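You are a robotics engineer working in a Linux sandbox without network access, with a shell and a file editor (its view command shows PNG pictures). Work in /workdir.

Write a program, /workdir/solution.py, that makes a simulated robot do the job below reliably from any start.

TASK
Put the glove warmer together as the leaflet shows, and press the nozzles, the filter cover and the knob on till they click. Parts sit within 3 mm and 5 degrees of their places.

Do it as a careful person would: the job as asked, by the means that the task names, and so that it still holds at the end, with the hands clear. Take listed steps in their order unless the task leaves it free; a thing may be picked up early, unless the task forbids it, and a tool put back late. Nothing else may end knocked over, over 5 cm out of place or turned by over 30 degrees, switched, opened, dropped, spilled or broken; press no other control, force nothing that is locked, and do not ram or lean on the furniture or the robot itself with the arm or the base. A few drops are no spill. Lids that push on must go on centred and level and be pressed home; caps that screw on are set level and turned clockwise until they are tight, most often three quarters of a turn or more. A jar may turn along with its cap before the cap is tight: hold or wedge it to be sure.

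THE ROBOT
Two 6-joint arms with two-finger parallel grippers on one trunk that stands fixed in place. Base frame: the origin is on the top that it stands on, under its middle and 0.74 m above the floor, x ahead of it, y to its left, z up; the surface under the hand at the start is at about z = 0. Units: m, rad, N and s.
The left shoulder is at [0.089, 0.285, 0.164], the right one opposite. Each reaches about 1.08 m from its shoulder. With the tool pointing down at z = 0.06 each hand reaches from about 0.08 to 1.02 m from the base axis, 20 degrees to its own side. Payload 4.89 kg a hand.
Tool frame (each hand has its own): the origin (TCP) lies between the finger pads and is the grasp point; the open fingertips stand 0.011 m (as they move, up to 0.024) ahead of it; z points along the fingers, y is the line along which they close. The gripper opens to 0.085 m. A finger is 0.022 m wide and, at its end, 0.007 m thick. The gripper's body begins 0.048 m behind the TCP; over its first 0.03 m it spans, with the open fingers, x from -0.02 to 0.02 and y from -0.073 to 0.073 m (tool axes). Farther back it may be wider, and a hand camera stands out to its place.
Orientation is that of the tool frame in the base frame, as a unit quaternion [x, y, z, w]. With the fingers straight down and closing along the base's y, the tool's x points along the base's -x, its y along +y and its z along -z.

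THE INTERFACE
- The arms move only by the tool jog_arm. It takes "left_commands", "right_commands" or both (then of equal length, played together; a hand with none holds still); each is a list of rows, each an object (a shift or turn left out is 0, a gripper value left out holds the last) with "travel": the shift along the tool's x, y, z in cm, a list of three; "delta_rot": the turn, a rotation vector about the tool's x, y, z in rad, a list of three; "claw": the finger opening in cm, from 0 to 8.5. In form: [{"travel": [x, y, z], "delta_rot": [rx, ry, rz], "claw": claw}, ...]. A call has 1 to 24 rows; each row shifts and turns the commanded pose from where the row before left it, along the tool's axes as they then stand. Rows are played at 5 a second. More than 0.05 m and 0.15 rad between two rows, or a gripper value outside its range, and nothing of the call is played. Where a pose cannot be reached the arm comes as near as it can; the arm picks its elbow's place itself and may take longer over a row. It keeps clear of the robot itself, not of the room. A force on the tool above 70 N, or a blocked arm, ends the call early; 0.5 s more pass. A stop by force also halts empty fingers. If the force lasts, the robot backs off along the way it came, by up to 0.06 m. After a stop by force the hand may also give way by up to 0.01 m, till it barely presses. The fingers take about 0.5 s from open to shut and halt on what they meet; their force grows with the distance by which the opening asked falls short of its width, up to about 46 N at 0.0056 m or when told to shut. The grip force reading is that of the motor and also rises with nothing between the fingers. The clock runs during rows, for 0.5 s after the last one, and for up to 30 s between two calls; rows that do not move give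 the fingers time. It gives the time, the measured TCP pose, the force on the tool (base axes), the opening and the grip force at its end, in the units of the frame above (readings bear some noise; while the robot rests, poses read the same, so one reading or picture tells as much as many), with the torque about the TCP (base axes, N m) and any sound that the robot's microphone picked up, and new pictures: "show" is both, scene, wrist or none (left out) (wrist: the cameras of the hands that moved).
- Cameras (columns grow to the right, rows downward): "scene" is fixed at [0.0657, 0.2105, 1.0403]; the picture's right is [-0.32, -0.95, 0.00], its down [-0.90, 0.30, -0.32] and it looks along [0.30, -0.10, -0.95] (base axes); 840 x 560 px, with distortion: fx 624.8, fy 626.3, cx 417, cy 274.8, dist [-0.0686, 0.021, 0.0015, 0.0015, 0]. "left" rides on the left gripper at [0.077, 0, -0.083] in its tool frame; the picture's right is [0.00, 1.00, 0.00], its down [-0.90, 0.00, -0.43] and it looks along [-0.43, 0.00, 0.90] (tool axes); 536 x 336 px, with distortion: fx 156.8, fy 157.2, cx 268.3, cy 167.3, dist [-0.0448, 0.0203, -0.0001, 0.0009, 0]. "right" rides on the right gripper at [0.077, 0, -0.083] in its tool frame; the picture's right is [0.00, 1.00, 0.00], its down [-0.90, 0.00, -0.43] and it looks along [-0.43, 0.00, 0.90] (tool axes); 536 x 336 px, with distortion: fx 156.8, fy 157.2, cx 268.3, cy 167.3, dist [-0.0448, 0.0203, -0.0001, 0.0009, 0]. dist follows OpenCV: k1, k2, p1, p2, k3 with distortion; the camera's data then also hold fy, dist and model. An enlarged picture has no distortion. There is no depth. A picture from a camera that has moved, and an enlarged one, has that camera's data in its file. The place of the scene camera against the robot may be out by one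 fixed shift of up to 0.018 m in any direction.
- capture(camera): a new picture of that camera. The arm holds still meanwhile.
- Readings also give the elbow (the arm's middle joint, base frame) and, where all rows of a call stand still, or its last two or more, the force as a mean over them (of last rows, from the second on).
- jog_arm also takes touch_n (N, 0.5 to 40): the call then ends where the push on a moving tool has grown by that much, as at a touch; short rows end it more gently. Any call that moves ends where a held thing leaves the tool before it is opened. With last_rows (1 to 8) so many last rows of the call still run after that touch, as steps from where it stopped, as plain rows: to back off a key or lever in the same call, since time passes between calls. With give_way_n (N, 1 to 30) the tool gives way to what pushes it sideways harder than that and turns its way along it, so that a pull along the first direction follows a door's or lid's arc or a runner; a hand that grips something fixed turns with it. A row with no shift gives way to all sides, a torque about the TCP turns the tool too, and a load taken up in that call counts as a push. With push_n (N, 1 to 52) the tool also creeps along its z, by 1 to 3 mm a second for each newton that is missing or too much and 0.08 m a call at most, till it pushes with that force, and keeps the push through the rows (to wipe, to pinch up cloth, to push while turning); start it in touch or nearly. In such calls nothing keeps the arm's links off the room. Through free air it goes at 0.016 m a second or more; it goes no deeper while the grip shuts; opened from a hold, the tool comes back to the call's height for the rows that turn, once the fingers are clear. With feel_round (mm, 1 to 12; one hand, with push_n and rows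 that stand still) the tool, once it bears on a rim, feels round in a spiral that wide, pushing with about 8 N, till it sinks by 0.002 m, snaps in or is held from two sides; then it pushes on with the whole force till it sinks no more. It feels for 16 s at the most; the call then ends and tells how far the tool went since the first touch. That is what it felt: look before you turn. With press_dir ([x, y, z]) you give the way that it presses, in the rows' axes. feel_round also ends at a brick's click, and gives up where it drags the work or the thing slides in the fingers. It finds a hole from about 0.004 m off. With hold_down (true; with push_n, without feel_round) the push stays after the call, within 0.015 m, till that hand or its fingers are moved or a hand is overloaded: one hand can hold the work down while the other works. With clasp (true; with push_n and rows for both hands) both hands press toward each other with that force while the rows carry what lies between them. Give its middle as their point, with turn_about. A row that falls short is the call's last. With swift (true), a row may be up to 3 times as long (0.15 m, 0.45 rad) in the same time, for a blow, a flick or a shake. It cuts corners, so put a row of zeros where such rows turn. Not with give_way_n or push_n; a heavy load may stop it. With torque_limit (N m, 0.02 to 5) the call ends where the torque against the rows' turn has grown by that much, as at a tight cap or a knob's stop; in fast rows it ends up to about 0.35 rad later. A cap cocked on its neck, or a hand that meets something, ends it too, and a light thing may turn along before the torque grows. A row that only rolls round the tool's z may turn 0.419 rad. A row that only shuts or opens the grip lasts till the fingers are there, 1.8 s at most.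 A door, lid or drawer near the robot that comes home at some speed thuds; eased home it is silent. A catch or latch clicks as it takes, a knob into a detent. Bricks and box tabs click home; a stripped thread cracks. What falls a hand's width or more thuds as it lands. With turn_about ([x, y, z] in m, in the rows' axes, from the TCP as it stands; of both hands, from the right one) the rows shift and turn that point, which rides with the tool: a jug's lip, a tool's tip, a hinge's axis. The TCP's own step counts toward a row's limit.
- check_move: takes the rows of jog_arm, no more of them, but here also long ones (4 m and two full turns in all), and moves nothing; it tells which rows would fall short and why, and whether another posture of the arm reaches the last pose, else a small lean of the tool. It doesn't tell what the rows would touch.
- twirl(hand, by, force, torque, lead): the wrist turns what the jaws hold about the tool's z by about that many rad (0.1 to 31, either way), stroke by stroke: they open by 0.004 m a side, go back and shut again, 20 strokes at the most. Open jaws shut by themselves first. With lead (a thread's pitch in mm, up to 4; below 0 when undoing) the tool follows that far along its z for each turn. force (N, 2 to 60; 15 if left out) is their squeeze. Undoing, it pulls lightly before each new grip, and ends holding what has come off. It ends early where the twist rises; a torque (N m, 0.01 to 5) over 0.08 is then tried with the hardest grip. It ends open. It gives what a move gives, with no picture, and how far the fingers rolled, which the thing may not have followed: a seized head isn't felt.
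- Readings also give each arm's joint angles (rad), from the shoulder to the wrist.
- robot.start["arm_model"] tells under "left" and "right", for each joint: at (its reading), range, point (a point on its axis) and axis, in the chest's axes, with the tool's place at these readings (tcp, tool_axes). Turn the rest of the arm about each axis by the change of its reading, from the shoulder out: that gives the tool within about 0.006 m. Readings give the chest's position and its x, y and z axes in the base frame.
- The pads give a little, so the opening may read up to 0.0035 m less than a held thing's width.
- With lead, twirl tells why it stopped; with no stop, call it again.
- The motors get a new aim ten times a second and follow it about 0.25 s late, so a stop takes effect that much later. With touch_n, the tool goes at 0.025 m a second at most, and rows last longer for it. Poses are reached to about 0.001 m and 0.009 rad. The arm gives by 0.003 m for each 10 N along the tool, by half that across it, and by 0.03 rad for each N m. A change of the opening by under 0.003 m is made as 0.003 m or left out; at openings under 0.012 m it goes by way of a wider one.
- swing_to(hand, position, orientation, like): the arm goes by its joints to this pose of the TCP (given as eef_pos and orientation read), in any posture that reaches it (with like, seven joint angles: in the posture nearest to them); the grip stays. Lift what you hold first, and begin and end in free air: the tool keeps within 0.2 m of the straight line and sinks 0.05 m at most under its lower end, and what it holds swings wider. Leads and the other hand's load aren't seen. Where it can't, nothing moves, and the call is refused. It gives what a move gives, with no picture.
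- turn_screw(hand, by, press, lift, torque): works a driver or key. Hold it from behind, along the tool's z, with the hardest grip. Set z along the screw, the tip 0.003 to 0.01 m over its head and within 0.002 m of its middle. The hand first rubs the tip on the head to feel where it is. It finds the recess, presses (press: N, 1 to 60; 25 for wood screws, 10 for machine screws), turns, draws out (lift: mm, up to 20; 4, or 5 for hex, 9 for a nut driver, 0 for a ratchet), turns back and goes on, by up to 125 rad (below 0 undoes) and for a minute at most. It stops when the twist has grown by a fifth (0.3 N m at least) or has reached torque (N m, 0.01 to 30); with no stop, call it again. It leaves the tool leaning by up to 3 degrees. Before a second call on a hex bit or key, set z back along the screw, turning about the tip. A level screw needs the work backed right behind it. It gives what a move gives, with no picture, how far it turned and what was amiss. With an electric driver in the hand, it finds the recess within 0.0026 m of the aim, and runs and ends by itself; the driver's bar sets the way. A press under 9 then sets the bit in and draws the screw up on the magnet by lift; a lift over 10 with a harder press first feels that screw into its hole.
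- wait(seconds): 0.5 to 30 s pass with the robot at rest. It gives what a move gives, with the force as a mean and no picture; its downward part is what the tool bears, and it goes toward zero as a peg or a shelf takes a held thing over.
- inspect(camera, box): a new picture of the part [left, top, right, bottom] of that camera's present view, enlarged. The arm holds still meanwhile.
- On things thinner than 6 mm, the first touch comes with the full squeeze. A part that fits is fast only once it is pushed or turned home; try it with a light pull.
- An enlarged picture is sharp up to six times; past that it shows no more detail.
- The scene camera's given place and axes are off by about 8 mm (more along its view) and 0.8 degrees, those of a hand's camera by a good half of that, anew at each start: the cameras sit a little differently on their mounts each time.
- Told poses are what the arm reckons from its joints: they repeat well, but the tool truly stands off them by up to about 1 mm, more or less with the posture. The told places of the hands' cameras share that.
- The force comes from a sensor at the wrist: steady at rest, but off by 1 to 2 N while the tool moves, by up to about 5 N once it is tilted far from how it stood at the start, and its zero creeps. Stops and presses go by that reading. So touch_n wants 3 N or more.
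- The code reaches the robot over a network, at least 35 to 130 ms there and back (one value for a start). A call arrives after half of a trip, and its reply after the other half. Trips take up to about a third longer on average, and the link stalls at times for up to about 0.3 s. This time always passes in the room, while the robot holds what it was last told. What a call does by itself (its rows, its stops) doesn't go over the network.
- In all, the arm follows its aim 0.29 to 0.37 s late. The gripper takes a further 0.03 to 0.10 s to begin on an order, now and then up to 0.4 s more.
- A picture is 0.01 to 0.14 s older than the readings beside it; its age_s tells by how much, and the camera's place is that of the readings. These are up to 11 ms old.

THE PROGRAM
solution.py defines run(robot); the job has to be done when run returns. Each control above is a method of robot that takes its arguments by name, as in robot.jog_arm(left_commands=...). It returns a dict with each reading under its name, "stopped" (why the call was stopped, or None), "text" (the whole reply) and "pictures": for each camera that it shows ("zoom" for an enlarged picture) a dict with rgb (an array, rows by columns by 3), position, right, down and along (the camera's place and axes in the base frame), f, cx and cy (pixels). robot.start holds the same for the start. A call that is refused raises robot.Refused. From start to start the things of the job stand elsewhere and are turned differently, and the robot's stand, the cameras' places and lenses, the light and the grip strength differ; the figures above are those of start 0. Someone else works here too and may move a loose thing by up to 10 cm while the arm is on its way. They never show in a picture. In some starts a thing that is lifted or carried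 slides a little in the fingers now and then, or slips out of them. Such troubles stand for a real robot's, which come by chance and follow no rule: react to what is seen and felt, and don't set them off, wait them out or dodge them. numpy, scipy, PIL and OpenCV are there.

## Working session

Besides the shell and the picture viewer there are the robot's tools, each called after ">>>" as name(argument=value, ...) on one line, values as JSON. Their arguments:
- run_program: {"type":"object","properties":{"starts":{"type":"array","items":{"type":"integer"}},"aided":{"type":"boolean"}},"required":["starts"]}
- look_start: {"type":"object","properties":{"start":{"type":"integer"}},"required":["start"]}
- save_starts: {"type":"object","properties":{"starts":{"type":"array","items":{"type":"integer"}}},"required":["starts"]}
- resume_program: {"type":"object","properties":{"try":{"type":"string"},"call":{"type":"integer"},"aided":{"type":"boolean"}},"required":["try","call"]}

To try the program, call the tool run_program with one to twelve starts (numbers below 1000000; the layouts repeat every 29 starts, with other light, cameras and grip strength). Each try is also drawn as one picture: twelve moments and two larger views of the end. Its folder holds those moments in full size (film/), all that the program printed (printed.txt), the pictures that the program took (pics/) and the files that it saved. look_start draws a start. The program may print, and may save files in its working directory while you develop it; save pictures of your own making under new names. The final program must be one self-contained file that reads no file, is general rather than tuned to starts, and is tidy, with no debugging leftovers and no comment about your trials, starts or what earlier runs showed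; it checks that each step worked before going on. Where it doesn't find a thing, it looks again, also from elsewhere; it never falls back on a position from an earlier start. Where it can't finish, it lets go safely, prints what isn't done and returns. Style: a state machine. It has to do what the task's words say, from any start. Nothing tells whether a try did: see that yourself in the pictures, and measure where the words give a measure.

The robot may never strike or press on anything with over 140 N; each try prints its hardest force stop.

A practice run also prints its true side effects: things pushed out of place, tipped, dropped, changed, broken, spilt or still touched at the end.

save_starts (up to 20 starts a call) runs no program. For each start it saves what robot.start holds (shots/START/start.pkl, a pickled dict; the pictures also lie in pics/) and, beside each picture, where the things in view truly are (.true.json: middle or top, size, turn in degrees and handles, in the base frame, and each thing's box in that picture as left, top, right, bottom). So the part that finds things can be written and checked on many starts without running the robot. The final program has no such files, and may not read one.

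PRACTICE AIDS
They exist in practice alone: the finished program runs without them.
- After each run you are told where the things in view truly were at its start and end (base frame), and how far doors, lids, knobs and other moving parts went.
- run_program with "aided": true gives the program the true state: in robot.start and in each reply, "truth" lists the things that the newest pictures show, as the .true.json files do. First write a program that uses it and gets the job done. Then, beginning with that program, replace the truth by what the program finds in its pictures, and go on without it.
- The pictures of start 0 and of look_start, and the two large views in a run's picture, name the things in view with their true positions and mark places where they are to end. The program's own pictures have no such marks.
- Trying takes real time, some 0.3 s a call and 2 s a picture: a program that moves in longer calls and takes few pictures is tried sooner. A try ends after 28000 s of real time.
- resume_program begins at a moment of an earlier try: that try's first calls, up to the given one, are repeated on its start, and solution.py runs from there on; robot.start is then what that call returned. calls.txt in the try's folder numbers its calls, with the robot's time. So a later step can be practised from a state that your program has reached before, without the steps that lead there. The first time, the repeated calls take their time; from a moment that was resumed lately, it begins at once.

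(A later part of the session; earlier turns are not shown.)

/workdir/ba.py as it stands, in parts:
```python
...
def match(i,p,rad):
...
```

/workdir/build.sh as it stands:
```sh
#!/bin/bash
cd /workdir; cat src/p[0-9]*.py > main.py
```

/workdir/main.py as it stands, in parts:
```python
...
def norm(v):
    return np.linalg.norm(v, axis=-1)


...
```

```bash
cd /workdir && sed -n 1,290p src/p7_job.py
```

```text
# ---------------------------------------------------------------------------------------------
# The job
# ---------------------------------------------------------------------------------------------
# Views of the table from above all that stands on it: (x, y) looked at, heading and lean in degrees.
OVERVIEW = {"right": (((0.3, -0.24), 230, 0), ((0.3, -0.08), 260, 0), ((0.3, 0.08), 270, 0), ((0.3, 0.26), 240, 20)),
            "left": (((0.3, 0.46), 180, 30), ((0.28, 0.44), 90, 10))}
SECOND_LOOK = {"right": (((0.42, -0.3), 300, 0), ((0.2, -0.2), 160, 0), ((0.4, -0.05), 200, 10), ((0.3, 0.1), 160, 10)),
               "left": (((0.42, 0.5), 290, 0), ((0.25, 0.52), 200, 0), ((0.4, 0.28), 160, 10), ((0.24, 0.25), 180, 0))}
WIDE, CLOSE = box_corners((-0.22, 0.26), (-0.16, 0.2), (0, 0.06)), box_corners((-0.08, 0.08), (-0.08, 0.08), (0, 0.08))
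# Views of the base that tell how a camera is mounted: x on the base, distance, heading and lean.
MOUNTING_VIEWS = ((0, 0.27, 180, 10), (0.06, 0.17, 200, 0), (0.05, 0.19, 100, 45), (-0.03, 0.18, 20, 10),
                  (-0.02, 0.2, 280, 40))
OVER_LEAFLET, OVER_TUBES, OVER_BASE = 0.28, 0.17, 0.08
TOUCH, FIRM_TOUCH, PUSH, PRESS_IN_GRIP, PRESS_ON_TOP = 4, 7, 14, 35, 60  # N
NUDGES = np.vstack([np.zeros(3), 0.0016 * circle(6)])  # where to feel for a place that has been missed
MOST_MISHAPS, MOST_PRESSES = 4, 3
PATIENCE, TROUBLE_TOLL = 200, 5  # the states that one step may take, and how many a trouble counts for


class State(Enum):
    WAKE = auto()
    SURVEY = auto()
    CALIBRATE = auto()
    TAKE_STOCK = auto()
    PLAN = auto()
    MAKE_ROOM = auto()
    SEARCH = auto()
    APPROACH = auto()
    GRASP = auto()
    CARRY = auto()
    ALIGN = auto()
    INSERT = auto()
    SET_DOWN = auto()
    PRESS = auto()
    RELEASE = auto()
    VERIFY = auto()
    PRESS_TOP = auto()
    INSPECT = auto()
    RECOVER = auto()
    DIVERT = auto()
    LET_GO = auto()
    FINISH = auto()
    DONE = auto()


class Job:
    """The state machine: each state is a method that does its share and returns the next state."""

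    def __init__(self, robot):
        self.refusal, self.arms, self.world = robot.Refused, Arms(robot), World()
        self.eyes, self.planner = Eyes(self.arms, self.world), Planner(self.world)
        self.overview, self.move = [], None
        self.held = None  # the frame of the part in the tool frame, while it is held
        self.goal = None  # the tool pose that seats it
        self.calibrated = self.base_lost = False
        self.lost_near = None  # where something was last seen before it went missing
        self.sought_in_vain = None  # the kinds that the last search didn't find
        self.effort = Counter()  # the states spent on each step
        self.searches = 0
        self.mishaps = 0  # troubles since the part in hand was picked up
        self.presses = 0  # presses on its top since it was put in

    def run(self):
        state = State.WAKE
        while state is not State.DONE:
            self.effort[self.next_step()] += 1
            if self.effort[self.next_step()] > PATIENCE:
                state = State.FINISH
            try:
                state = getattr(self, state.name.lower())()
            except (Trouble, self.refusal) as trouble:
                print(f"{state.name.lower()}: {trouble}")
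                self.effort[self.next_step()] += TROUBLE_TOLL
                self.mishaps += 1
                state = State.DONE if state is State.FINISH else State.RECOVER

    # Helpers -----------------------------------------------------------------------------------
    def is_done(self, step):
        part = self.world.part_at(step)
        return part is not None and (part.clicked or not step.clicks)

    def next_step(self):
        return next((step for step in STEPS if not self.is_done(step)), None)

    def forget(self, part, dropped=False):
        self.world.parts.remove(part)
        self.lost_near = part.middle
        if not dropped:
            self.world.lost.append(part)

    def grip_of(self, hand, opening):
        holding = self.held is not None and hand == self.move.hand
        return grip_on(self.move.part.kind, self.held) if holding else Grip(opening)

    def space(self, hand, floor=0.0):
        return Space(hand, self.world.obstacles(self.carried()), self.arms.joints(OTHER[hand]), floor)

    def rise(self, hand, height):
        """Lifts a hand straight up by that much, or as far as it has room."""
        tools = np.array([lifted(self.arms.tool(hand), by) for by in np.linspace(0, height, 12)])
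        free = self.space(hand).room_at(tools, self.grip_of(hand, self.arms.opening(hand)))[1]
        clear = np.cumprod(free > max(min(free[0], 0) - 0.003, -0.5)).sum()
        if clear > 1:
            self.arms.line(hand, tools[clear - 1], 0.02)

    def go(self, hand, goal, opening=FULL_OPENING, floor=0.0):
        """Takes a hand to a posture by a clear way; empty fingers end at the given opening."""
        arms = self.arms
        grip = self.grip_of(hand, min(opening, arms.opening(hand)))
        if grip.load is None and opening < arms.opening(hand) - 0.003:
            arms.set_opening(hand, opening)
        if np.abs(goal - arms.joints(hand)).max() > 0.01:
            if floor > lowest_point(arms.tool(hand), grip):
                self.rise(hand, floor - lowest_point(arms.tool(hand), grip) + 0.01)
                floor = min(floor, lowest_point(arms.tool(hand), grip))
            way = self.space(hand, floor).route(arms.joints(hand), goal, grip)
            if way is None:
                self.planner.shunned[hand].append(goal)
                raise NoWay("there is no clear way")
            stopped = arms.travel(hand, way)
            if stopped or np.abs(goal - arms.joints(hand)).max() > 0.1:
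                self.planner.shunned[hand].append(goal)
                raise Trouble(stopped or "the arm fell short")
        if grip.load is None and opening > arms.opening(hand) + 0.003:
            arms.set_opening(hand, opening)

    def reach(self, tool, opening=FULL_OPENING):
        self.park(OTHER[self.move.hand])
        self.go(self.move.hand, backward(self.move.hand, tool)[0][0], opening)

    def park(self, hand, floor=0.0):
        self.go(hand, PARK[hand], floor=floor)

    def views_of(self, hand, target, distance, heading, lean, regions, floor):
        """A view of each region from one viewpoint; none if there is no room for it."""
        posture = self.planner.viewpoint(hand, self.grip_of(hand, FULL_OPENING), target, distance, heading, lean, floor)
        if posture is None:
            return []
        self.park(OTHER[hand], floor)
        try:
            self.go(hand, posture, floor=floor)
        except NoWay:
            return []
        return [self.eyes.look(hand, points) for points in regions]

    def table_views(self, hand, viewpoints, distance, floor, regions=(WIDE,)):
        return [view for (x, y), heading, lean in viewpoints for view in self.views_of(
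            hand, vec(x, y, 0), distance, heading, lean, [points + (x, y, 0) for points in regions], floor)]

    def check_base(self, view):
        if self.eyes.base_is_gone(view):
            self.base_lost, self.lost_near = not self.eyes.follow_base([view]), self.world.base[:3, 3]
            raise Trouble("the base has been moved")

    def review(self, view):
        """Checks that all in a view is still where it was."""
        self.check_base(view)
        gone = [part for part in self.world.parts
                if not part.clicked and part not in self.carried() and self.eyes.is_gone(view, part)]
        for part in gone:
            self.forget(part)
        if gone:
            self.eyes.find_parts([view], fallen=True)
            raise Trouble(f"the {gone[0].kind.name} has been moved")

    def shun(self, hand):
        """Makes the planner avoid the posture that a hand is in."""
        self.planner.shunned[hand].append(self.arms.joints(hand))

    def carried(self):
        return [] if self.held is None else [self.move.part]

    def is_holding(self):
        return self.held is not None and self.arms.opening(self.move.hand) > 2 * self.move.part.kind.radius - 0.008

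    def follow_part(self):
        """Checks that the held part is still between the fingers, and notes where it is now."""
        if not self.is_holding():
            raise Trouble(f"the {self.move.part.kind.name} isn't between the fingers")
        self.move.part.frame = self.arms.tool(self.move.hand) @ self.held

    def lower(self, goal, above):
        """Lowers the held part toward a goal till it touches; returns how far over it the tool ends."""
        arms, (_, hand, part, step, _, _) = self.arms, self.move
        if not arms.line(hand, lifted(goal, above), 0.005, rest=2, touch_n=FIRM_TOUCH):
            arms.settle(hand, lifted(goal, above))
        for force in (TOUCH, FIRM_TOUCH, PUSH):
            touched = arms.line(hand, lifted(goal, -0.006), 0.002, rest=0, touch_n=force)
            self.follow_part()
            if not touched:
                raise Trouble(f"the {part.kind.name} meets nothing")
            height = (arms.tool(hand) - goal)[2, 3]
            on_rim = height > step.mouth - step.seat - 0.003  # a push there could wedge it
            if height < step.proud or on_rim and force == FIRM_TOUCH:
                break
        return height

    def first_handling(self, ways, part, strokes):
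        """The first of a planner's ways to handle a part that a hand has room for, or None."""
        handling = next(filter(None, ways(part, strokes, {hand: self.arms.joints(hand) for hand in HANDS})), None)
        if handling:
            self.move = Move(0, handling.hand, part, part.step, None, None)
        return handling

    def touch_top(self, part, strokes):
        """Sets the shut fingers of a hand on top of a part, ready for one of the strokes; returns the handling."""
        arms, handling = self.arms, self.first_handling(self.planner.fingertips_on, part, strokes)
        if handling is None:
            raise Trouble(f"there is no room over the {part.kind.name}")
        hand, tool, _ = handling
        self.reach(lifted(tool, 0.04), 0)
        arms.clicked = False
        arms.line(hand, lifted(tool, 0.015), 0.005, rest=2, touch_n=FIRM_TOUCH)
        arms.line(hand, lifted(tool, -0.006), 0.002, rest=0, touch_n=TOUCH)
        return handling

    def drag(self, part, strokes):
        """Moves a part over the table with the fingertips on its top."""
        hand, _, stroke = self.touch_top(part, strokes)
        self.arms.line(hand, shifted(self.arms.tool(hand), stroke - 0.0015 * EZ), 0.005, touch_n=PUSH)
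        self.rise(hand, 0.04)

    def pull_by_ends(self, part, strokes):
        """Moves a part over the table with a finger at each end; False if the fingers can't get there."""
        arms, handling = self.arms, self.first_handling(self.planner.fingers_on_ends, part, strokes)
        if handling is None:
            return False
        (hand, tool, stroke), opening = handling, part.kind.height + PICK_PLAY
        self.reach(backed(tool), opening)
        arms.line(hand, tool, 0.005, touch_n=FIRM_TOUCH)
        reached = norm((arms.tool(hand) - tool)[:3, 3]) < 0.004
        if reached:
            arms.set_opening(hand, 0)
            arms.line(hand, shifted(tool, stroke), 0.005, touch_n=PUSH)
            arms.set_opening(hand, opening)
        arms.line(hand, backed(arms.tool(hand)), 0.01)
        return reached

    def press_down(self, hand, most, deepest):
        """Presses down, step by step, till it clicks or the force or the depth is reached."""
        arms = self.arms
        start, at_rest = arms.tool(hand), arms.force(hand)
        for _ in range(40):
            push, moved = arms.force(hand) - at_rest, (arms.tool(hand) - start)[:3, 3]
            if arms.clicked or push[2] > most or -moved[2] > deepest:
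                break
            sideways = np.clip(0.00005 * push - 0.7 * moved, -0.001, 0.001) * (1, 1, 0)
            aim = shifted(arms.aim[hand], sideways - 0.002 * EZ)
            if arms.follow(hand, [aim] * 2):
                break
            arms.aim[hand] = aim
        return arms.clicked

    # States ------------------------------------------------------------------------------------
    def wake(self):
        """Lifts both hands, and brings the arms into the posture that the planner reckons with."""
        for hand in HANDS:
            self.arms.line(hand, lifted(self.arms.aim[hand], max(0.42 - self.arms.aim[hand][2, 3], 0)))
        for hand in HANDS:
            if np.abs(backward(hand, self.arms.tool(hand))[0][0] - self.arms.joints(hand))[:5].max() > 0.3:
                self.arms.swing(hand, PARK[hand])
        return State.SURVEY

    def survey(self):
        """Finds the base, the leaflet and the parts from above, so that the arms can keep clear of them."""
        world, self.overview = self.world, []
        for viewpoints in (OVERVIEW["right"], SECOND_LOOK["right"]):
            self.overview += self.table_views("right", viewpoints, 0.42, OVER_LEAFLET)
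            world.parts, world.cups = [], []
            world.base = self.eyes.find_base(self.overview, CAMERA_SLACK)
            world.leaflet = None if world.base is None else self.eyes.find_leaflet(self.overview)
            if world.leaflet is not None:
                self.eyes.find_parts(self.overview)
                if not world.missing():
                    break
        if world.leaflet is None:
            raise Trouble(f"the {'base' if world.base is None else 'leaflet'} isn't in sight")
        return State.CALIBRATE

    def calibrate(self):
        """Finds how each hand's camera is mounted, from views all round the base."""
        world = self.world
        floor = OVER_TUBES if set(TUBES) & set(world.missing()) else OVER_BASE
        for hand, slack in (("right", (0.005, 0.03)), ("left", (0.001, 0.003))):
            camera, views = self.eyes.cameras[hand], []
            corners = apply(world.base, box_corners((-0.14, 0.14), (-0.065, 0.065), (DECK, SOCKET_TOP)))
            for x, distance, heading, lean in MOUNTING_VIEWS:
                target = apply(world.base, vec(x, 0, DECK))
```

```bash
cd /workdir && sed -n 290,570p src/p7_job.py
```

```text
                target = apply(world.base, vec(x, 0, DECK))
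                views += self.views_of(hand, target, distance + floor - OVER_BASE, heading, lean, [corners], floor)
            if len(views) < 3:
                raise Trouble("there is no room to look at the base")
            before = camera.correction
            result = self.eyes.fit_base(views, world.base, (0, 0), slack, 0.016, CAMERA_SLACK)
            if result.support < 0.78:
                camera.correction = before
                raise Trouble("the views of the base don't agree")
            world.move_base(result.frame)
        return State.TAKE_STOCK

    def take_stock(self):
        """Finds all the parts, with the cameras as they truly sit."""
        views = self.overview + self.table_views("left", OVERVIEW["left"], 0.38, OVER_TUBES)
        self.world.parts, self.world.cups, self.calibrated = [], [], True
        self.eyes.find_parts(views)
        return State.PLAN

    def plan(self):
        """Decides what brings the job on from here."""
        step, missing = self.next_step(), self.world.missing()
        if step is None:
            return State.INSPECT
        if self.base_lost or missing and missing != self.sought_in_vain:
            return State.SEARCH
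        if self.held is not None:
            return State.CARRY if self.move.step in (step, None) and self.mishaps < MOST_MISHAPS else State.DIVERT
        if self.world.part_at(step):
            return State.PRESS_TOP
        if not self.world.loose(step.kind):
            return State.SEARCH
        self.move = self.planner.move_for(step)
        return State.APPROACH if self.move else State.MAKE_ROOM

    def make_room(self):
        """With no grip to be had, the part is sought anew; if it turns up in the same place, it is pulled out."""
        part = self.world.loose(self.next_step().kind)[-1]
        confirmed = self.lost_near is not None and norm(part.middle - self.lost_near) < 0.01
        self.lost_near = None
        self.world.lost.clear()
        if confirmed and not (part.kind in TUBES and part.upright):
            strokes = self.planner.ways_out(part)
            if not self.pull_by_ends(part, strokes):
                self.drag(part, strokes)
        self.forget(part, dropped=True)
        return State.SEARCH

    def search(self):
        """Looks for what is lost, first near where it was, then all over the table; each time from other sides."""
        world, veer = self.world, 50 * self.searches
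        self.searches += 1
        hands = sorted(HANDS, key=lambda hand: (not self.move or hand != self.move.hand) == (self.held is None))
        floor = OVER_LEAFLET if self.base_lost else OVER_TUBES
        rounds = [(hand, viewpoints[hand], (WIDE,)) for viewpoints in (SECOND_LOOK, OVERVIEW) for hand in hands]
        if self.lost_near is not None:
            rounds.insert(0, (hands[0], [(self.lost_near[:2], heading, 10) for heading in (180, 280)], (WIDE, CLOSE)))
        for hand, viewpoints, regions in rounds:
            viewpoints = [(spot, heading + veer, lean) for spot, heading, lean in viewpoints]
            views = self.table_views(hand, viewpoints, floor + 0.16, floor, regions)
            if views and self.base_lost:
                self.base_lost = not self.eyes.follow_base(views)
            if views and not self.base_lost:
                self.eyes.find_parts(views, fallen=self.lost_near is not None)
                if not world.missing():
                    return State.PLAN
        self.sought_in_vain = world.missing()
        self.eyes.ruled_out.clear()
        raise Trouble(f"the {'base' if self.base_lost else world.missing()[0].name} isn't in sight")

    def approach(self):
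        """Brings the hand over the part, and checks that it and all round it are where they were."""
        hand, part = self.move.hand, self.move.part
        self.reach(clear_above(part.frame @ self.move.pick, part), 2 * part.kind.radius + PICK_PLAY)
        self.review(self.eyes.look(hand))
        planned = part.foot
        for _ in range(12):
            was, result = part.foot, self.eyes.locate(hand, part)
            if not convincing(result, support=-1):
                self.shun(hand)
                raise Trouble(f"the {part.kind.name} can't be seen from here")
            if not convincing(result):
                self.forget(part)
                self.eyes.ruled_out.append(part)
                raise Trouble(f"the {part.kind.name} isn't where it was")
            if norm(part.foot - was) < 0.003:
                return State.GRASP if norm(part.foot - planned) < 0.008 else State.PLAN
        raise Trouble(f"the {part.kind.name} doesn't lie still")

    def grasp(self):
        """Takes the part and lifts it; the opening tells whether it is held."""
        arms, hand, part = self.arms, self.move.hand, self.move.part
        tool, width = part.frame @ self.move.pick, 2 * part.kind.radius
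        above = clear_above(tool, part)
        arms.line(hand, above)
        stopped = arms.line(hand, tool, 0.005, touch_n=FIRM_TOUCH)
        if stopped and norm((arms.tool(hand) - tool)[:3, 3]) > 0.004:
            self.shun(hand)
            raise Trouble(f"something is in the fingers' way to the {part.kind.name}")
        arms.settle(hand, tool)
        if not self.eyes.is_still_there(hand, part):
            self.shun(hand)
            raise Trouble(f"the {part.kind.name} isn't between the open fingers")
        arms.set_opening(hand, 0)
        if abs(arms.opening(hand) - width) > 0.005:
            arms.set_opening(hand, np.clip(arms.opening(hand) + PUT_PLAY, width + PICK_PLAY, FULL_OPENING))
            raise Trouble(f"the fingers haven't taken the {part.kind.name}")
        self.held, self.mishaps = inverse(arms.tool(hand)) @ part.frame, 0
        self.held[1, 3] -= apply(self.held, self.move.pick[2, 3] * EZ)[1]  # the pads centre it
        if arms.line(hand, above, 0.012):
            raise Trouble(f"the {part.kind.name} didn't come along")
        return State.CARRY

    def carry(self):
        """Takes the part to where the camera sees its place."""
        self.follow_part()
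        move = self.move
        put = self.planner.put_for(move, self.held, self.arms.joints(move.hand))
        if put is None:
            raise Trouble(f"there is no room to put the {move.part.kind.name} down")
        self.reach(lookout(put, move.step))
        return State.ALIGN

    def align(self):
        """Measures the place and the part in one camera, so that the camera's own errors cancel."""
        _, hand, part, step, place, _ = self.move
        self.arms.rest()
        self.follow_part()
        if step:
            place = self.eyes.locate_place(hand, step)
            if place is None:
                self.review(self.eyes.look(hand))
                self.shun(hand)
                raise Trouble(f"the place of the {part.kind.name} can't be made out")
        if not self.eyes.locate_held(hand, part) and step:
            self.shun(hand)
            raise Trouble(f"the {part.kind.name} can't be made out between the fingers")
        self.held = inverse(self.arms.tool(hand)) @ part.frame
        axes = swing_between(part.axis, place[:3, 2]) @ part.frame[:3, :3]
        if part.kind is TRAY:
            axes = turn(wrap(2 * (heading_of(place[:3, 0]) - heading_of(axes[:, 0]))) / 2 * EZ) @ axes
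        self.goal = pose(place[:3, 3], axes) @ inverse(self.held)
        if np.any(np.greater(gap_between(lookout(self.goal, step), self.arms.tool(hand)), (0.015, 0.1))):
            return State.CARRY
        return State.INSERT if step else State.SET_DOWN

    def insert(self):
        """Lowers the part into its place by touch; the depth tells whether it has entered."""
        _, hand, part, step, _, _ = self.move
        above, self.arms.clicked = step.mouth - step.seat + 0.004, False
        self.arms.line(hand, lifted(self.goal, above + 0.016), rest=0)
        for nudge in NUDGES if self.mishaps else NUDGES[:1]:
            height = self.lower(shifted(self.goal, nudge), above)
            if height < step.proud:
                self.goal = shifted(self.goal, nudge)
                if step.seat < DECK + 0.006:  # it might as well have come to rest on the bare deck
                    self.check_base(self.eyes.look(hand))
                return State.PRESS
            above = max(above, height + 0.003)
        raise Trouble(f"the {part.kind.name} doesn't go in")

    def set_down(self):
        """Stands or lays the part on the table."""
        arms, hand = self.arms, self.move.hand
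        arms.line(hand, lifted(self.goal, 0.024), 0.005, rest=2, touch_n=FIRM_TOUCH)
        for force in (TOUCH, FIRM_TOUCH):
            arms.line(hand, lifted(self.goal, -0.015), 0.002, rest=0, touch_n=force)
            self.follow_part()
            if (arms.tool(hand) - self.goal)[2, 3] < 0.012:
                return State.RELEASE
        self.planner.taken_places.append(self.move.place)
        self.mishaps = max(self.mishaps, MOST_MISHAPS)
        raise Trouble(f"something is in the way of the {self.move.part.kind.name}")

    def press(self):
        """Presses the part home while it is still held."""
        _, hand, part, step, _, _ = self.move
        proud = max((self.arms.tool(hand) - self.goal)[2, 3], 0)
        part.clicked = self.press_down(hand, PRESS_IN_GRIP if step.clicks else PUSH, proud + 0.003) and step.clicks
        self.arms.line(hand, self.arms.tool(hand), 0.003, rest=2)
        return State.RELEASE

    def release(self):
        """Lets go and lifts the hand clear."""
        _, hand, part, step, _, _ = self.move
        self.arms.set_opening(hand, 2 * part.kind.radius + PUT_PLAY)
        part.frame, part.step, self.held, self.presses = self.goal @ self.held, step, None, 0
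        self.arms.line(hand, clear_above(self.goal, part), 0.02)
        return State.VERIFY

    def verify(self):
        """Looks whether the part has stayed where it was put."""
        _, hand, part, step, _, _ = self.move
        for _ in range(2):
            if convincing(self.eyes.locate(hand, part, 0.005)):
                if not step or norm((part.frame - self.world.place_of(step))[:2, 3]) < 0.005:
                    return State.PLAN
            self.rise(hand, 0.03)
        if part.clicked:
            part.frame = self.world.place_of(step)
            return State.PLAN
        self.forget(part)
        raise Trouble(f"the {part.kind.name} isn't where it was put")

    def press_top(self):
        """Presses a part that hasn't clicked yet with the shut fingers."""
        arms, part = self.arms, self.world.part_at(self.next_step())
        self.presses += 1
        if self.presses > MOST_PRESSES:
            part.step = None
            raise Trouble(f"the {part.kind.name} has to be put on anew")
        hand, tool, _ = self.touch_top(part, [np.zeros(3)])
        part.clicked = self.press_down(hand, PRESS_ON_TOP, (arms.tool(hand) - tool)[2, 3] + 0.005)
        arms.line(hand, lifted(tool, 0.04), 0.01)
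        arms.set_opening(hand, 2 * part.kind.radius + PUT_PLAY)
        return State.VERIFY

    def inspect(self):
        """Takes a last look at the whole."""
        for view in self.table_views(self.move.hand, [(self.world.base[:2, 3], 180, 10)], 0.38, OVER_BASE):
            self.review(view)
        return State.FINISH

    def recover(self):
        """Gets the hands clear, and notes if a part has slipped out of them."""
        self.arms.rest()
        if not self.calibrated:
            for hand in HANDS:
                self.park(hand, OVER_LEAFLET)
            return State.SURVEY
        if self.move is None:
            return State.PLAN
        hand, part = self.move.hand, self.move.part
        if self.held is not None and not self.is_holding():
            part.frame, self.held = self.arms.tool(hand) @ self.held, None
            self.forget(part, dropped=True)
        if lowest_point(self.arms.tool(hand), Grip(0)) < OVER_TUBES + 0.05:
            self.rise(hand, 0.06)
        return State.PLAN

    def divert(self):
        """Chooses a place on the table for a part in hand that can't go where it should."""
        place = self.planner.place_aside(self.move, self.held, self.arms.joints(self.move.hand))
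        if place is None or self.mishaps >= 2 * MOST_MISHAPS:
            return State.LET_GO
        self.move = self.move._replace(step=None, place=place)
        return State.CARRY

    def let_go(self):
        """Lowers the held part on to whatever is under it."""
        arms, hand, part = self.arms, self.move.hand, self.move.part
        above = arms.tool(hand)
        arms.line(hand, lifted(above, -0.01 - lowest_point(above, self.grip_of(hand, 0))), 0.005, touch_n=TOUCH)
        arms.set_opening(hand, 2 * part.kind.radius + PUT_PLAY)
        part.frame, self.held = arms.tool(hand) @ self.held, None
        self.forget(part, dropped=True)
        arms.line(hand, above, 0.02)
        return State.PLAN

    def finish(self):
        """Tells how far the job has got, lets go of what is held, and parks the hands."""
        undone = [step.kind.name for step in STEPS if not self.is_done(step)]
        print(f"Not done: {', '.join(undone)}." if undone else "The glove warmer is put together.")
        if self.is_holding():
            self.let_go()
        for hand in HANDS:
            self.park(hand, OVER_BASE)
        return State.DONE


def run(robot):
    Job(robot).run()
```

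```bash
cd /workdir && ls runs/039_start24 runs/039_start24/pics | head -30; grep -n -i -E "knob|trouble|insert:" runs/039_start24/printed.txt | head -70
```

```text
runs/039_start24:
calls.txt
film
film.png
log.pkl
log.txt
pics
printed.txt
snaps.pkl
solution.py

runs/039_start24/pics:
000_left.json
000_left.png
000_right.json
000_right.png
000_scene.json
000_scene.png
007_zoom.json
007_zoom.png
010_zoom.json
010_zoom.png
014_zoom.json
014_zoom.png
018_zoom.json
018_zoom.png
022_zoom.json
022_zoom.png
025_zoom.json
025_zoom.png
1:insert: the timer knob doesn't go in
2:insert: the timer knob doesn't go in
3:insert: the timer knob doesn't go in
4:verify: the timer knob isn't where it was put
```

```bash
cd /workdir && cat devrun.py; cat w/stub.py
```

```text
"""Development harness: logs states, fits and (if aided) errors against the truth; records replies for replay."""
import re,pickle,time,traceback,sys,importlib
import numpy as np
import main as M
from main import *
KINDS={('air filter',28):FILTER,('filter cover',20):COVER,('timer knob',20):KNOB,('drip tray',20):TRAY,('long tube',154):LONG_TUBE,('short tube',99):SHORT_TUBE,('nozzle',60):ORANGE_NOZZLE,('nozzle',48):TEAL_NOZZLE}
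def r1(v,k=1000): return ' '.join(f'{x*k:.1f}' for x in np.ravel(v))
class Rec:
    def __init__(s,robot): s.r=robot; s.start=robot.start; s.Refused=robot.Refused; s.log=[('start',{},dict(robot.start))]; s.truth=robot.start.get('truth') or []; s.time=0; s.snaps=[]
    def __getattr__(s,name):
        def call(**kw):
            r=getattr(s.r,name)(**kw); s.log.append((name,kw,dict(r)))
            if r.get('pictures') and r.get('truth') is not None: s.truth=r['truth']
            s.time=r.get('time',s.time)
            if r.get('heard') or r.get('stopped') and 'as much as was asked' not in r['stopped']: print('   >>',len(s.log)-1,s.time,r.get('stopped'),r.get('heard'))
            return r
        return call
class End(BaseException): pass
class Replay:
    class Refused(Exception): pass
    def __init__(s,log): s.log=log; s.start=log[0][2]; s.i=0
    def __getattr__(s,name):
        def call(**kw):
            s.i+=1
            if s.i>=len(s.log) or s.log[s.i][0]!=name: raise End(f'replay ends at {s.i}')
            return s.log[s.i][2]
        return call
def instrument(job,rec,keep=None):
    e=job.eyes; fp,fb,lk=e.fit_part,e.fit_base,e.look
    def look(*a):
        v=lk(*a); v.truth=rec.truth; v.call=len(rec.log)-1; w=job.world; m=job.move
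        rec.snaps.append(dict(call=v.call,hand=a[0],caller=[f.name for f in traceback.extract_stack()[-4:-1]],corr=v.camera.correction,table=v.camera.table,base=w.base,leaflet=w.leaflet,cups=list(w.cups),
            parts=[(p.kind.name,p.frame,STEPS.index(p.step) if p.step else None,p.clicked) for p in w.parts],part=w.parts.index(m.part) if m and m.part in w.parts else None,step=STEPS.index(m.step) if m and m.step else None,held=job.held))
        return v
    def fit_part(views,part,pivot,slack,reach,sunk=-1,change=pose()):
        f=fp(views,part,pivot,slack,reach,sunk,change); p=Part(part.kind,f.frame); v=views[-1]
        T=[t for u in views for t in u.truth if t['name'] in part.kind.name]; t=min(T,key=lambda t:norm(t['centre']-p.middle)) if T else None
        if keep is not None: keep.append((v.call,views,SHAPES[part.kind]._replace(sunk=sunk),part.frame,f))
        if len(views)==1 or .35<f.support<.6: print(f'    #{v.call} {part.kind.name} sup {f.support:.2f} sight {f.sight:.2f} moved {r1(pivot[:3,:3].T@(p.middle-part.middle))} tilt {np.degrees(np.arccos(np.clip(p.axis[2],-1,1))):.1f}'+(f' | err {r1(p.middle-t["centre"])} tilt {t["tilt"]}' if t else ''))
        return f
    def fit_base(views,base,spot,*a):
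        f=fb(views,base,spot,*a); v=views[-1]; T=[t for t in v.truth if t['name']=='warmer base']; s=vec(*spot,0)
        if keep is not None: keep.append((v.call,views,BASE_SHAPE,base,f))
        print(f'    #{v.call} base({len(views)}) sup {f.support:.2f} sight {f.sight:.2f} moved {r1((apply(f.frame,s)-apply(base,s))[:2])} yaw {np.degrees(heading_of(f.frame[:3,0])):.2f}'+(f' | err {r1(f.frame[:2,3]-T[0]["centre"][:2])} yaw {T[0]["yaw"]}' if T else '')+(f' cam {r1(v.camera.correction[:3,3])} {r1(rotvec_of(v.camera.correction[:3,:3]),57.3)}' if len(views)>1 else ''))
        return f
    e.look,e.fit_part,e.fit_base=look,fit_part,fit_base
    st=e.is_still_there
    def still(*a): print('    STILL?'); return st(*a)
    e.is_still_there=still
    def wrap(name):
        f=getattr(job,name)
        def g():
            n=len(rec.log); t=time.process_time(); out=f(); m=job.move; a=job.arms; x=''
            if name=='plan' and out is State.APPROACH: x=f'== {m.part.kind.name} {m.hand} cost {m.cost:.1f} lean {np.degrees(np.arcsin(np.clip(m.pick[2,0],-1,1))):.0f} pick {np.degrees(heading_of((m.part.frame@m.pick)[:3,0])):.0f} at {m.part.foot.round(3)} {"" if m.step else "ASIDE"}'
            if name=='grasp' and m: x=f'gap {a.opening(m.hand)}'
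            if name in("insert","press","set_down"): x=f'off {r1((a.tool(m.hand)-job.goal)[:3,3])} rot {r1(rotvec_of(a.tool(m.hand)[:3,:3]@job.goal[:3,:3].T),57.3)} F {a.force(m.hand).round(1)} -> {out.name}'
            if x or name not in('approach','carry','align','release','verify') or time.process_time()-t>3: print(f'{name} [{n}-{len(rec.log)-1}] t={rec.time} cpu {time.process_time()-t:.1f} {x}')
            return out
        setattr(job,name,g)
    for s in State:
        if hasattr(job,s.name.lower()): wrap(s.name.lower())
    pd=job.press_down
    def press_down(hand,*a):
        n=len(rec.log); out=pd(hand,*a); R=[r for _,_,r in rec.log[n-2:] if hand+'_eef_pos' in r]; p0=np.array(R[0][hand+'_eef_pos'])
        k=max(range(len(R)),key=lambda i:R[i][hand+'_force'][2]); print('    peak',R[k][hand+'_force'],'at',r1(R[k][hand+'_eef_pos']-p0),'end',r1(R[-1][hand+'_eef_pos']-p0),len(R),out); return out
    job.press_down=press_down
def dropper(job,rec):
    import json,os
    todo={int(k):v for k,v in json.load(open('/workdir/w/drop.json')).items()} if os.path.exists('/workdir/w/drop.json') else {}
    a=job.arms; tr=a.travel
    def travel(hand,corners):
        m=job.move
        if job.held is None or hand!=m.hand or not m.step or STEPS.index(m.step) not in todo: return tr(hand,corners)
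        k=todo.pop(STEPS.index(m.step)); tools=list(forward(hand,interpolate(hand,corners,.04,.135))[0])[1:]; k=min(k,len(tools)-1)
        tools=tools[:k+4]; tools+=tools[-1:]*2; rows=a.rows_to(hand,tools); rows[k]['claw']=100*(2*m.part.kind.radius+.012); rows[-1]['claw']=0
        a.note(rec.jog_arm(**{hand+'_commands':rows})); a.aim[hand]=a.tool(hand); a.set_opening(hand,0); print('    DROP',m.part.kind.name,'at',tools[k][:3,3].round(3))
        return 'dropped on purpose'
    a.travel=travel
    if 97 in todo:
        last=todo.pop(97); ns=job.next_step; job.next_step=lambda: None if ns() in STEPS[last+1:] else ns()
    if todo.pop(98,0):
        orig=M.shows_other_end; downs=Counter(); sd=job.set_down
        def set_down():
            out=sd(); downs[job.move.part.kind]+=out is State.RELEASE; print('    DROP-FLIP',downs[job.move.part.kind]); return out
        job.set_down=set_down
        M.shows_other_end=lambda v,p: orig(v,p)!=(p.kind in MARKED_ENDS and downs[p.kind]<2 and abs(unit(v.eye-p.middle)@p.axis)>=.5)
    if todo.pop(99,0):
        mf=job.planner.move_for; wo=job.planner.ways_out; done=set()
        def way_out(p): done.add(job.next_step()); s=wo(p); print('    DROP-DRAG',p.middle.round(3),p.axis.round(2),s[0].round(3)); return s
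        job.planner.ways_out=way_out
        job.planner.move_for=lambda st: None if st not in done and not job.world.loose(st.kind)[-1].upright else mf(st)
def run(robot):
    rec=Rec(robot); job=Job(rec); instrument(job,rec); dropper(job,rec)
    import contextlib
    with open('log.txt','w') as f, contextlib.redirect_stdout(f):
        try: job.run()
        except Exception: print(traceback.format_exc()[-1500:])
    pickle.dump(rec.log,open('log.pkl','wb')); pickle.dump(rec.snaps,open('snaps.pkl','wb'))
    print(''.join([l for l in open('log.txt') if re.match(r'[a-z_]+: |Not done|The glove|\w*Error',l)][-6:])[-500:])
def replay(run,keep=None):
    import glob
    rec=Rec(Replay(pickle.load(open(glob.glob(f'/workdir/runs/{run}*/log.pkl')[0],'rb')))); job=Job(rec); instrument(job,rec,keep)
    try: job.run()
    except End as e: print(e)
    return job,rec
import sys
sys.path.insert(0,'/workdir')
from devrun import run
```

```bash
cd /workdir && awk '/timer knob/{f=1} f' runs/039_start24/log.txt | grep -n -E "^plan|DROP|^insert|^verify|^grasp|^set_down|^press|>>|search|tilt 1[0-9][0-9]" | cut -c1-190 | head -70
```

```text
1:plan [172-171] t=247.3 cpu 1.5 == timer knob right cost 1.6 lean 0 pick -110 at [ 0.395 -0.149  0.   ] 
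6:grasp [180-185] t=272.0 cpu 0.1 gap 0.0316
7:    DROP timer knob at [ 0.371 -0.098  0.118]
10:plan [190-189] t=278.8 cpu 0.0 
11:search [190-201] t=291.5 cpu 1.3 
12:plan [202-201] t=291.5 cpu 1.5 == timer knob left cost 1.7 lean 0 pick 100 at [ 0.417 -0.197  0.   ] 
18:grasp: the timer knob isn't between the open fingers
20:plan [220-219] t=322.6 cpu 1.4 == timer knob right cost 1.8 lean 0 pick -60 at [ 0.414 -0.196  0.   ] 
26:grasp [230-237] t=351.7 cpu 0.1 gap 0.0347
35:insert: the timer knob doesn't go in
37:plan [251-250] t=367.0 cpu 0.0 
46:insert: the timer knob doesn't go in
48:plan [283-282] t=409.0 cpu 0.0 
57:insert: the timer knob doesn't go in
59:plan [317-316] t=453.4 cpu 0.0 
68:insert: the timer knob doesn't go in
70:plan [348-347] t=494.2 cpu 0.0 
79:set_down [352-353] t=505.1 cpu 0.0 off -0.3 0.7 -2.2 rot -0.1 -0.2 -0.0 F [0.1 0.7 0.7] -> RELEASE
82:verify: the timer knob isn't where it was put
84:plan [364-363] t=515.7 cpu 0.0 
85:search [364-375] t=532.0 cpu 1.4 
86:plan [376-375] t=532.0 cpu 13.3 == timer knob left cost 2.4 lean 90 pick 147 at [0.436 0.093 0.014] ASIDE
91:grasp [383-391] t=572.5 cpu 0.1 gap 0.0313
93:set_down [396-397] t=585.4 cpu 0.0 off 0.0 -0.1 -0.0 rot -0.1 0.1 0.0 F [-0.6  0.3  0.3] -> RELEASE
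95:plan [402-401] t=589.4 cpu 8.9 == timer knob left cost 6.5 lean 60 pick -125 at [0.548 0.548 0.016] ASIDE
100:grasp [408-416] t=619.5 cpu 0.1 gap 0.0316
108:set_down [421-422] t=633.0 cpu 0.0 off -0.1 -0.3 -0.8 rot 0.2 0.1 -0.2 F [-1.2  3.4 -1.6] -> RELEASE
110:plan [427-426] t=637.0 cpu 1.0 == timer knob left cost 1.7 lean 0 pick 170 at [0.54 0.42 0.  ] 
115:grasp [433-438] t=657.3 cpu 0.1 gap 0.032
119:insert [445-451] t=673.9 cpu 0.1 off -0.0 0.2 1.2 rot 0.1 0.0 0.0 F [-0.2  0.3  0.8] -> PRESS
120:   >> 456 679.7 None snap
122:press [452-457] t=681.4 cpu 0.0 off -0.5 0.6 -0.2 rot -0.3 -0.3 0.0 F [-0.4  3.8  2.3] -> RELEASE
124:plan [462-461] t=685.0 cpu 0.5 == drip tray left cost 1.6 lean -10 pick 108 at [ 0.415 -0.024  0.   ] 
129:grasp [468-474] t=702.1 cpu 0.1 gap 0.05
130:    DROP drip tray at [ 0.386 -0.006  0.135]
133:plan [479-478] t=708.9 cpu 0.0 
134:search [479-489] t=722.2 cpu 1.3 
135:plan [490-489] t=722.2 cpu 0.5 == drip tray right cost 1.7 lean 20 pick 115 at [ 0.421 -0.02   0.   ] 
140:grasp [497-503] t=747.2 cpu 0.1 gap 0.05
144:insert [510-514] t=759.2 cpu 0.2 off -0.1 0.0 -0.1 rot 0.1 -0.0 0.1 F [-0.3  1.   0.1] -> PRESS
146:press [515-519] t=765.4 cpu 0.0 off 0.2 0.0 -0.3 rot 0.4 -0.0 -0.5 F [-0.1  0.7  0.4] -> RELEASE
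148:plan [524-523] t=769.0 cpu 0.0 
```

```bash
cd /workdir && awk '/timer knob/{f=1} f' runs/039_start24/log.txt | sed -n 7,48p | cut -c1-190; echo ------; awk '/DROP timer knob/{f=1} f' runs/039_start26/log.txt | sed -n 1,45p | cut -c1-190
```

```text
    DROP timer knob at [ 0.371 -0.098  0.118]
carry: dropped on purpose
recover [188-189] t=278.8 cpu 0.0 
plan [190-189] t=278.8 cpu 0.0 
search [190-201] t=291.5 cpu 1.3 
plan [202-201] t=291.5 cpu 1.5 == timer knob left cost 1.7 lean 0 pick 100 at [ 0.417 -0.197  0.   ] 
    #207 base(1) sup 0.00 sight 0.00 moved 0.0 0.0 yaw -78.92 | err 1.8 0.7 yaw -79.0
    #209 timer knob sup 0.46 sight 1.00 moved -3.7 0.1 0.0 tilt 0.0 | err 1.4 -2.5 -6.0 tilt 87
    #211 timer knob sup 0.46 sight 1.00 moved 0.3 0.4 0.0 tilt 0.0 | err 1.6 -2.1 -6.0 tilt 87
    STILL?
    #217 timer knob sup 0.35 sight 1.00 moved 1.0 -3.4 0.0 tilt 0.0 | err 2.6 -5.5 -6.0 tilt 87
grasp: the timer knob isn't between the open fingers
recover [218-219] t=322.6 cpu 0.0 
plan [220-219] t=322.6 cpu 1.4 == timer knob right cost 1.8 lean 0 pick -60 at [ 0.414 -0.196  0.   ] 
    #225 base(1) sup 0.00 sight 0.00 moved 0.0 0.0 yaw -78.92 | err 1.8 0.7 yaw -79.0
    #227 timer knob sup 0.50 sight 1.00 moved -2.4 2.1 0.0 tilt 0.0 | err -0.8 -0.0 -6.0 tilt 87
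    #229 timer knob sup 0.47 sight 1.00 moved 0.0 0.2 0.0 tilt 0.0 | err -0.7 0.2 -6.0 tilt 87
    STILL?
    #235 timer knob sup 0.53 sight 1.00 moved -1.1 3.6 0.0 tilt 0.0 | err -1.8 3.8 -6.0 tilt 87
grasp [230-237] t=351.7 cpu 0.1 gap 0.0347
    #241 base(1) sup 0.88 sight 0.71 moved -1.2 -0.4 yaw -78.88 | err 0.5 0.3 yaw -79.0
    #243 timer knob sup 0.61 sight 0.64 moved -1.9 0.9 -0.1 tilt 0.2 | err -2.5 0.2 -4.5 tilt 87
    #243 timer knob sup 0.61 sight 0.71 moved 2.0 0.6 -4.1 tilt 2.7 | err -6.1 1.7 -8.5 tilt 87
    #243 timer knob sup 0.77 sight 0.60 moved 0.4 0.6 -1.2 tilt 15.6 | err -4.6 1.3 -5.6 tilt 87
    #243 timer knob sup 0.68 sight 0.65 moved 1.7 0.6 -3.1 tilt 11.1 | err -5.8 1.7 -7.5 tilt 87
    #243 timer knob sup 0.07 sight 0.69 moved -19.7 1.3 -8.6 tilt 2.5 | err 14.2 -6.0 -13.0 tilt 87
    #243 timer knob sup 0.07 sight 1.00 moved 5.0 0.1 -30.3 tilt 2.0 | err -8.7 3.2 -34.7 tilt 87
    #243 timer knob sup 0.65 sight 0.64 moved 0.3 0.7 -1.9 tilt 11.5 | err -4.6 1.2 -6.3 tilt 87
insert: the timer knob doesn't go in
recover [249-250] t=367.0 cpu 0.0 
plan [251-250] t=367.0 cpu 0.0 
    #254 base(1) sup 0.88 sight 0.72 moved 0.0 -0.2 yaw -78.88 | err 0.5 0.2 yaw -79.0
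    #256 timer knob sup 0.66 sight 0.65 moved 1.0 0.0 0.0 tilt 0.3 | err -5.8 1.1 -7.3 tilt 88
    #256 timer knob sup 0.69 sight 0.62 moved 1.1 0.1 0.1 tilt 2.5 | err -5.9 1.0 -7.1 tilt 88
    #256 timer knob sup 0.77 sight 0.60 moved -0.0 -0.0 2.2 tilt 12.2 | err -4.8 0.8 -5.1 tilt 88
    #256 timer knob sup 0.70 sight 0.61 moved 1.3 -0.0 0.5 tilt 8.1 | err -6.0 1.3 -6.8 tilt 88
    #256 timer knob sup 0.08 sight 0.79 moved -0.6 -0.2 -16.4 tilt 0.3 | err -4.2 0.8 -23.7 tilt 88
    #256 timer knob sup 0.59 sight 0.61 moved -0.6 0.1 0.9 tilt 6.6 | err -4.3 0.6 -6.3 tilt 88
    #256 timer knob sup 0.77 sight 0.60 moved 0.2 0.0 1.8 tilt 10.5 | err -5.1 0.9 -5.5 tilt 88
insert: the timer knob doesn't go in
recover [281-282] t=409.0 cpu 0.0 
plan [283-282] t=409.0 cpu 0.0 
------
    DROP timer knob at [ 0.4   -0.116  0.108]
carry: dropped on purpose
recover [227-228] t=355.4 cpu 0.0 
plan [229-228] t=355.4 cpu 0.0 
search [229-240] t=368.0 cpu 1.4 
plan [241-240] t=368.0 cpu 7.1 == drip tray left cost 4.8 lean 30 pick 119 at [ 0.424 -0.074  0.   ] ASIDE
    #246 base(1) sup 0.99 sight 0.56 moved -0.6 0.5 yaw -82.77 | err 0.3 -0.2 yaw -83.0
    #248 drip tray sup 1.00 sight 1.00 moved 3.4 0.2 0.0 tilt 0.0 | err 2.1 -0.0 0.0 tilt 0
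    #250 drip tray sup 1.00 sight 1.00 moved 0.0 -0.0 0.0 tilt 0.0 | err 2.1 -0.1 0.0 tilt 0
    STILL?
    #255 drip tray sup 1.00 sight 1.00 moved -0.2 -0.1 0.0 tilt 0.0 | err 1.9 -0.2 0.0 tilt 0
grasp [251-257] t=403.9 cpu 0.1 gap 0.0499
    #261 drip tray sup 1.00 sight 0.71 moved -0.5 0.0 -0.0 tilt 0.3 | err 1.0 0.8 -0.3 tilt 0
set_down [262-263] t=415.8 cpu 0.0 off -0.2 -0.1 -0.2 rot -0.2 -0.0 0.1 F [ 1.4 -1.4 -1.1] -> RELEASE
    #267 drip tray sup 1.00 sight 1.00 moved -0.0 -0.0 0.0 tilt 0.0 | err 1.0 -0.0 -0.0 tilt 0
plan [268-267] t=419.8 cpu 0.2 == timer knob right cost 3.3 lean -30 pick -174 at [ 0.414 -0.15   0.017] 
    #274 base(1) sup 0.92 sight 0.64 moved -3.0 0.9 yaw -83.04 | err -2.1 0.2 yaw -83.0
    #276 timer knob sup 0.75 sight 1.00 moved -0.3 -0.5 1.2 tilt 97.7 | err -0.4 -0.4 1.5 tilt 84
    STILL?
    #282 timer knob sup 0.83 sight 1.00 moved -0.3 -0.1 -1.8 tilt 98.5 | err -0.7 -0.4 -0.4 tilt 84
grasp [277-284] t=447.6 cpu 0.1 gap 0.0312
    #289 base(1) sup 1.00 sight 0.50 moved -1.9 1.0 yaw -82.91 | err -0.5 0.2 yaw -83.0
    #291 timer knob sup 0.99 sight 0.60 moved 2.7 0.7 0.3 tilt 0.9 | err -0.5 1.5 0.5 tilt 177
insert: the timer knob doesn't go in
recover [296-297] t=464.3 cpu 0.0 
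plan [298-297] t=464.3 cpu 0.0 
    #301 base(1) sup 1.00 sight 0.50 moved -0.3 0.0 yaw -82.99 | err -0.6 0.2 yaw -83.0
    #303 timer knob sup 0.95 sight 0.60 moved -0.2 0.3 0.0 tilt 0.3 | err -0.6 0.9 0.5 tilt 178
insert: the timer knob doesn't go in
recover [327-328] t=501.6 cpu 0.0 
plan [329-328] t=501.6 cpu 0.0 
    #332 base(1) sup 1.00 sight 0.50 moved 0.1 0.5 yaw -83.01 | err -0.4 0.6 yaw -83.0
    #334 timer knob sup 0.99 sight 0.60 moved 0.3 0.0 0.0 tilt 0.7 | err -1.4 1.8 0.6 tilt 178
insert: the timer knob doesn't go in
recover [362-363] t=543.8 cpu 0.0 
plan [364-363] t=543.8 cpu 0.0 
    #367 base(1) sup 1.00 sight 0.50 moved 0.0 -0.7 yaw -83.00 | err -0.4 -0.1 yaw -83.0
    #369 timer knob sup 1.00 sight 0.60 moved -0.9 -0.2 -0.1 tilt 0.1 | err -1.1 0.2 0.7 tilt 178
insert: the timer knob doesn't go in
recover [398-399] t=587.1 cpu 0.0 
plan [400-399] t=587.1 cpu 0.0 
divert [400-399] t=587.1 cpu 0.1 
    #403 timer knob sup 0.99 sight 0.60 moved 0.1 -0.5 -0.1 tilt 0.2 | err -0.2 0.8 0.9 tilt 178
set_down [404-405] t=597.4 cpu 0.0 off 0.7 -0.4 1.3 rot 0.0 0.2 -0.0 F [-0.6 -0.3 -0.3] -> RELEASE
    #409 timer knob sup 0.90 sight 1.00 moved 1.0 0.2 0.0 tilt 0.0 | err 0.0 1.2 0.0 tilt 180
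```

```bash
cd /workdir && cat > w/sup.py <<'EOF'
import re,glob,collections
import numpy as np
good=collections.defaultdict(list);bad=collections.defaultdict(list)
for f in sorted(glob.glob('runs/*/log.txt')):
    if int(f[5:8])<18: continue
    L=open(f).read().split('\n')
    for i,l in enumerate(L):
        if l.strip()=='STILL?':
            m=re.match(r'\s+#(\d+) (.*) sup ([\d.]+) sight ([\d.]+) moved .* tilt ([\d.]+) \| err (\S+) (\S+) (\S+) tilt (\d+)',L[i-1])
            if not m: continue
            name,s,t,e,tt=m[2],float(m[3]),float(m[5]),np.array([float(m[k]) for k in (6,7,8)]),float(m[9])
            ok=abs(abs(t-90)-abs(tt-90))<20 and np.linalg.norm(e)<8
            (good if ok else bad)[name+(' up' if t<5 else ' ly')].append((s,f[5:-8],m[1]))
for k in sorted(good): print(k,len(good[k]),sorted(good[k])[:4])
print()
for k in sorted(bad): print(k,len(bad[k]),sorted(bad[k])[::-1][:8])
EOF
python3 w/sup.py
```

```text
air filter up 49 [(0.74, '038_start15', '64'), (0.83, '039_start11', '89'), (0.89, '039_start26', '123'), (0.9, '030_start67', '63')]
drip tray up 47 [(0.81, '038_start22', '267'), (0.83, '032_start92', '210'), (0.86, '030_start64', '161'), (0.89, '030_start58', '193')]
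filter cover ly 2 [(0.96, '038_start19', '610'), (0.99, '038_start19', '785')]
filter cover up 50 [(0.36, '038_start19', '588'), (0.4, '038_start19', '754'), (0.93, '030_start58', '97'), (0.93, '031_start58', '92')]
long tube ly 2 [(0.78, '030_start58', '331'), (0.82, '030_start69', '506')]
long tube up 66 [(0.73, '032_start99', '213'), (0.78, '031_start84', '198'), (0.78, '032_start97', '214'), (0.86, '031_start89', '199')]
orange nozzle ly 2 [(0.46, '038_start15', '776'), (0.49, '038_start15', '751')]
orange nozzle up 69 [(0.84, '032_start83', '325'), (0.85, '030_start79', '343'), (0.85, '031_start83', '357'), (0.88, '030_start64', '323')]
short tube ly 3 [(0.7, '038_start22', '519'), (0.71, '038_start3', '626'), (0.72, '038_start15', '547')]
short tube up 68 [(0.9, '032_start96', '346'), (0.9, '038_start15', '483'), (0.9, '038_start22', '452'), (0.92, '030_start58', '449')]
teal nozzle ly 1 [(0.33, '036_start131', '204')]
teal nozzle up 73 [(0.7, '030_start77', '419'), (0.7, '031_start83', '466'), (0.73, '030_start64', '430'), (0.73, '032_start83', '443')]
timer knob ly 11 [(0.75, '039_start26', '276'), (0.93, '039_start11', '271'), (0.95, '039_start24', '407'), (0.97, '038_start15', '260')]
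timer knob up 47 [(0.84, '030_start80', '129'), (0.84, '032_start83', '129'), (0.84, '039_start24', '179'), (0.85, '031_start89', '126')]

long tube up 1 [(0.39, '030_start58', '273')]
orange nozzle ly 4 [(0.67, '038_start3', '918'), (0.54, '038_start15', '819'), (0.49, '038_start15', '728'), (0.45, '030_start80', '438')]
teal nozzle ly 6 [(0.88, '030_start69', '674'), (0.64, '030_start69', '660'), (0.6, '036_start131', '182'), (0.58, '037_start131', '141'), (0.42, '038_start3', '1104'), (0.37, '037_start131', '163')]
timer knob up 2 [(0.47, '039_start24', '229'), (0.46, '039_start24', '211')]
```

```bash
cd /workdir && ./build.sh && cp main.py solution.py && cp main.py w/solution_v35.py && awk 'length>120' solution.py | wc -l; python3 -m pyflakes solution.py 2>&1 | head; python3 - <<'EOF'
import ast,re,collections
src=open('solution.py').read(); t=ast.parse(src)
names=[]
for n in ast.walk(t):
    if isinstance(n,(ast.FunctionDef,ast.ClassDef)): names.append(n.name)
for n in t.body:
    if isinstance(n,ast.Assign):
        for x in n.targets:
            names+= [m.id for m in ast.walk(x) if isinstance(m,ast.Name)]
words=collections.Counter(re.findall(r'\w+',src))
print([n for n in set(names) if words[n]<2 and n.upper() not in words])
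EOF
grep -n -E "open\(|import os|pickle|truth|print\(" solution.py
```

```text
0
python3.13: No module named pyflakes
[]
1563:                print(f"{state.name.lower()}: {trouble}")
2041:        print(f"Not done: {', '.join(undone)}." if undone else "The glove warmer is put together.")
```

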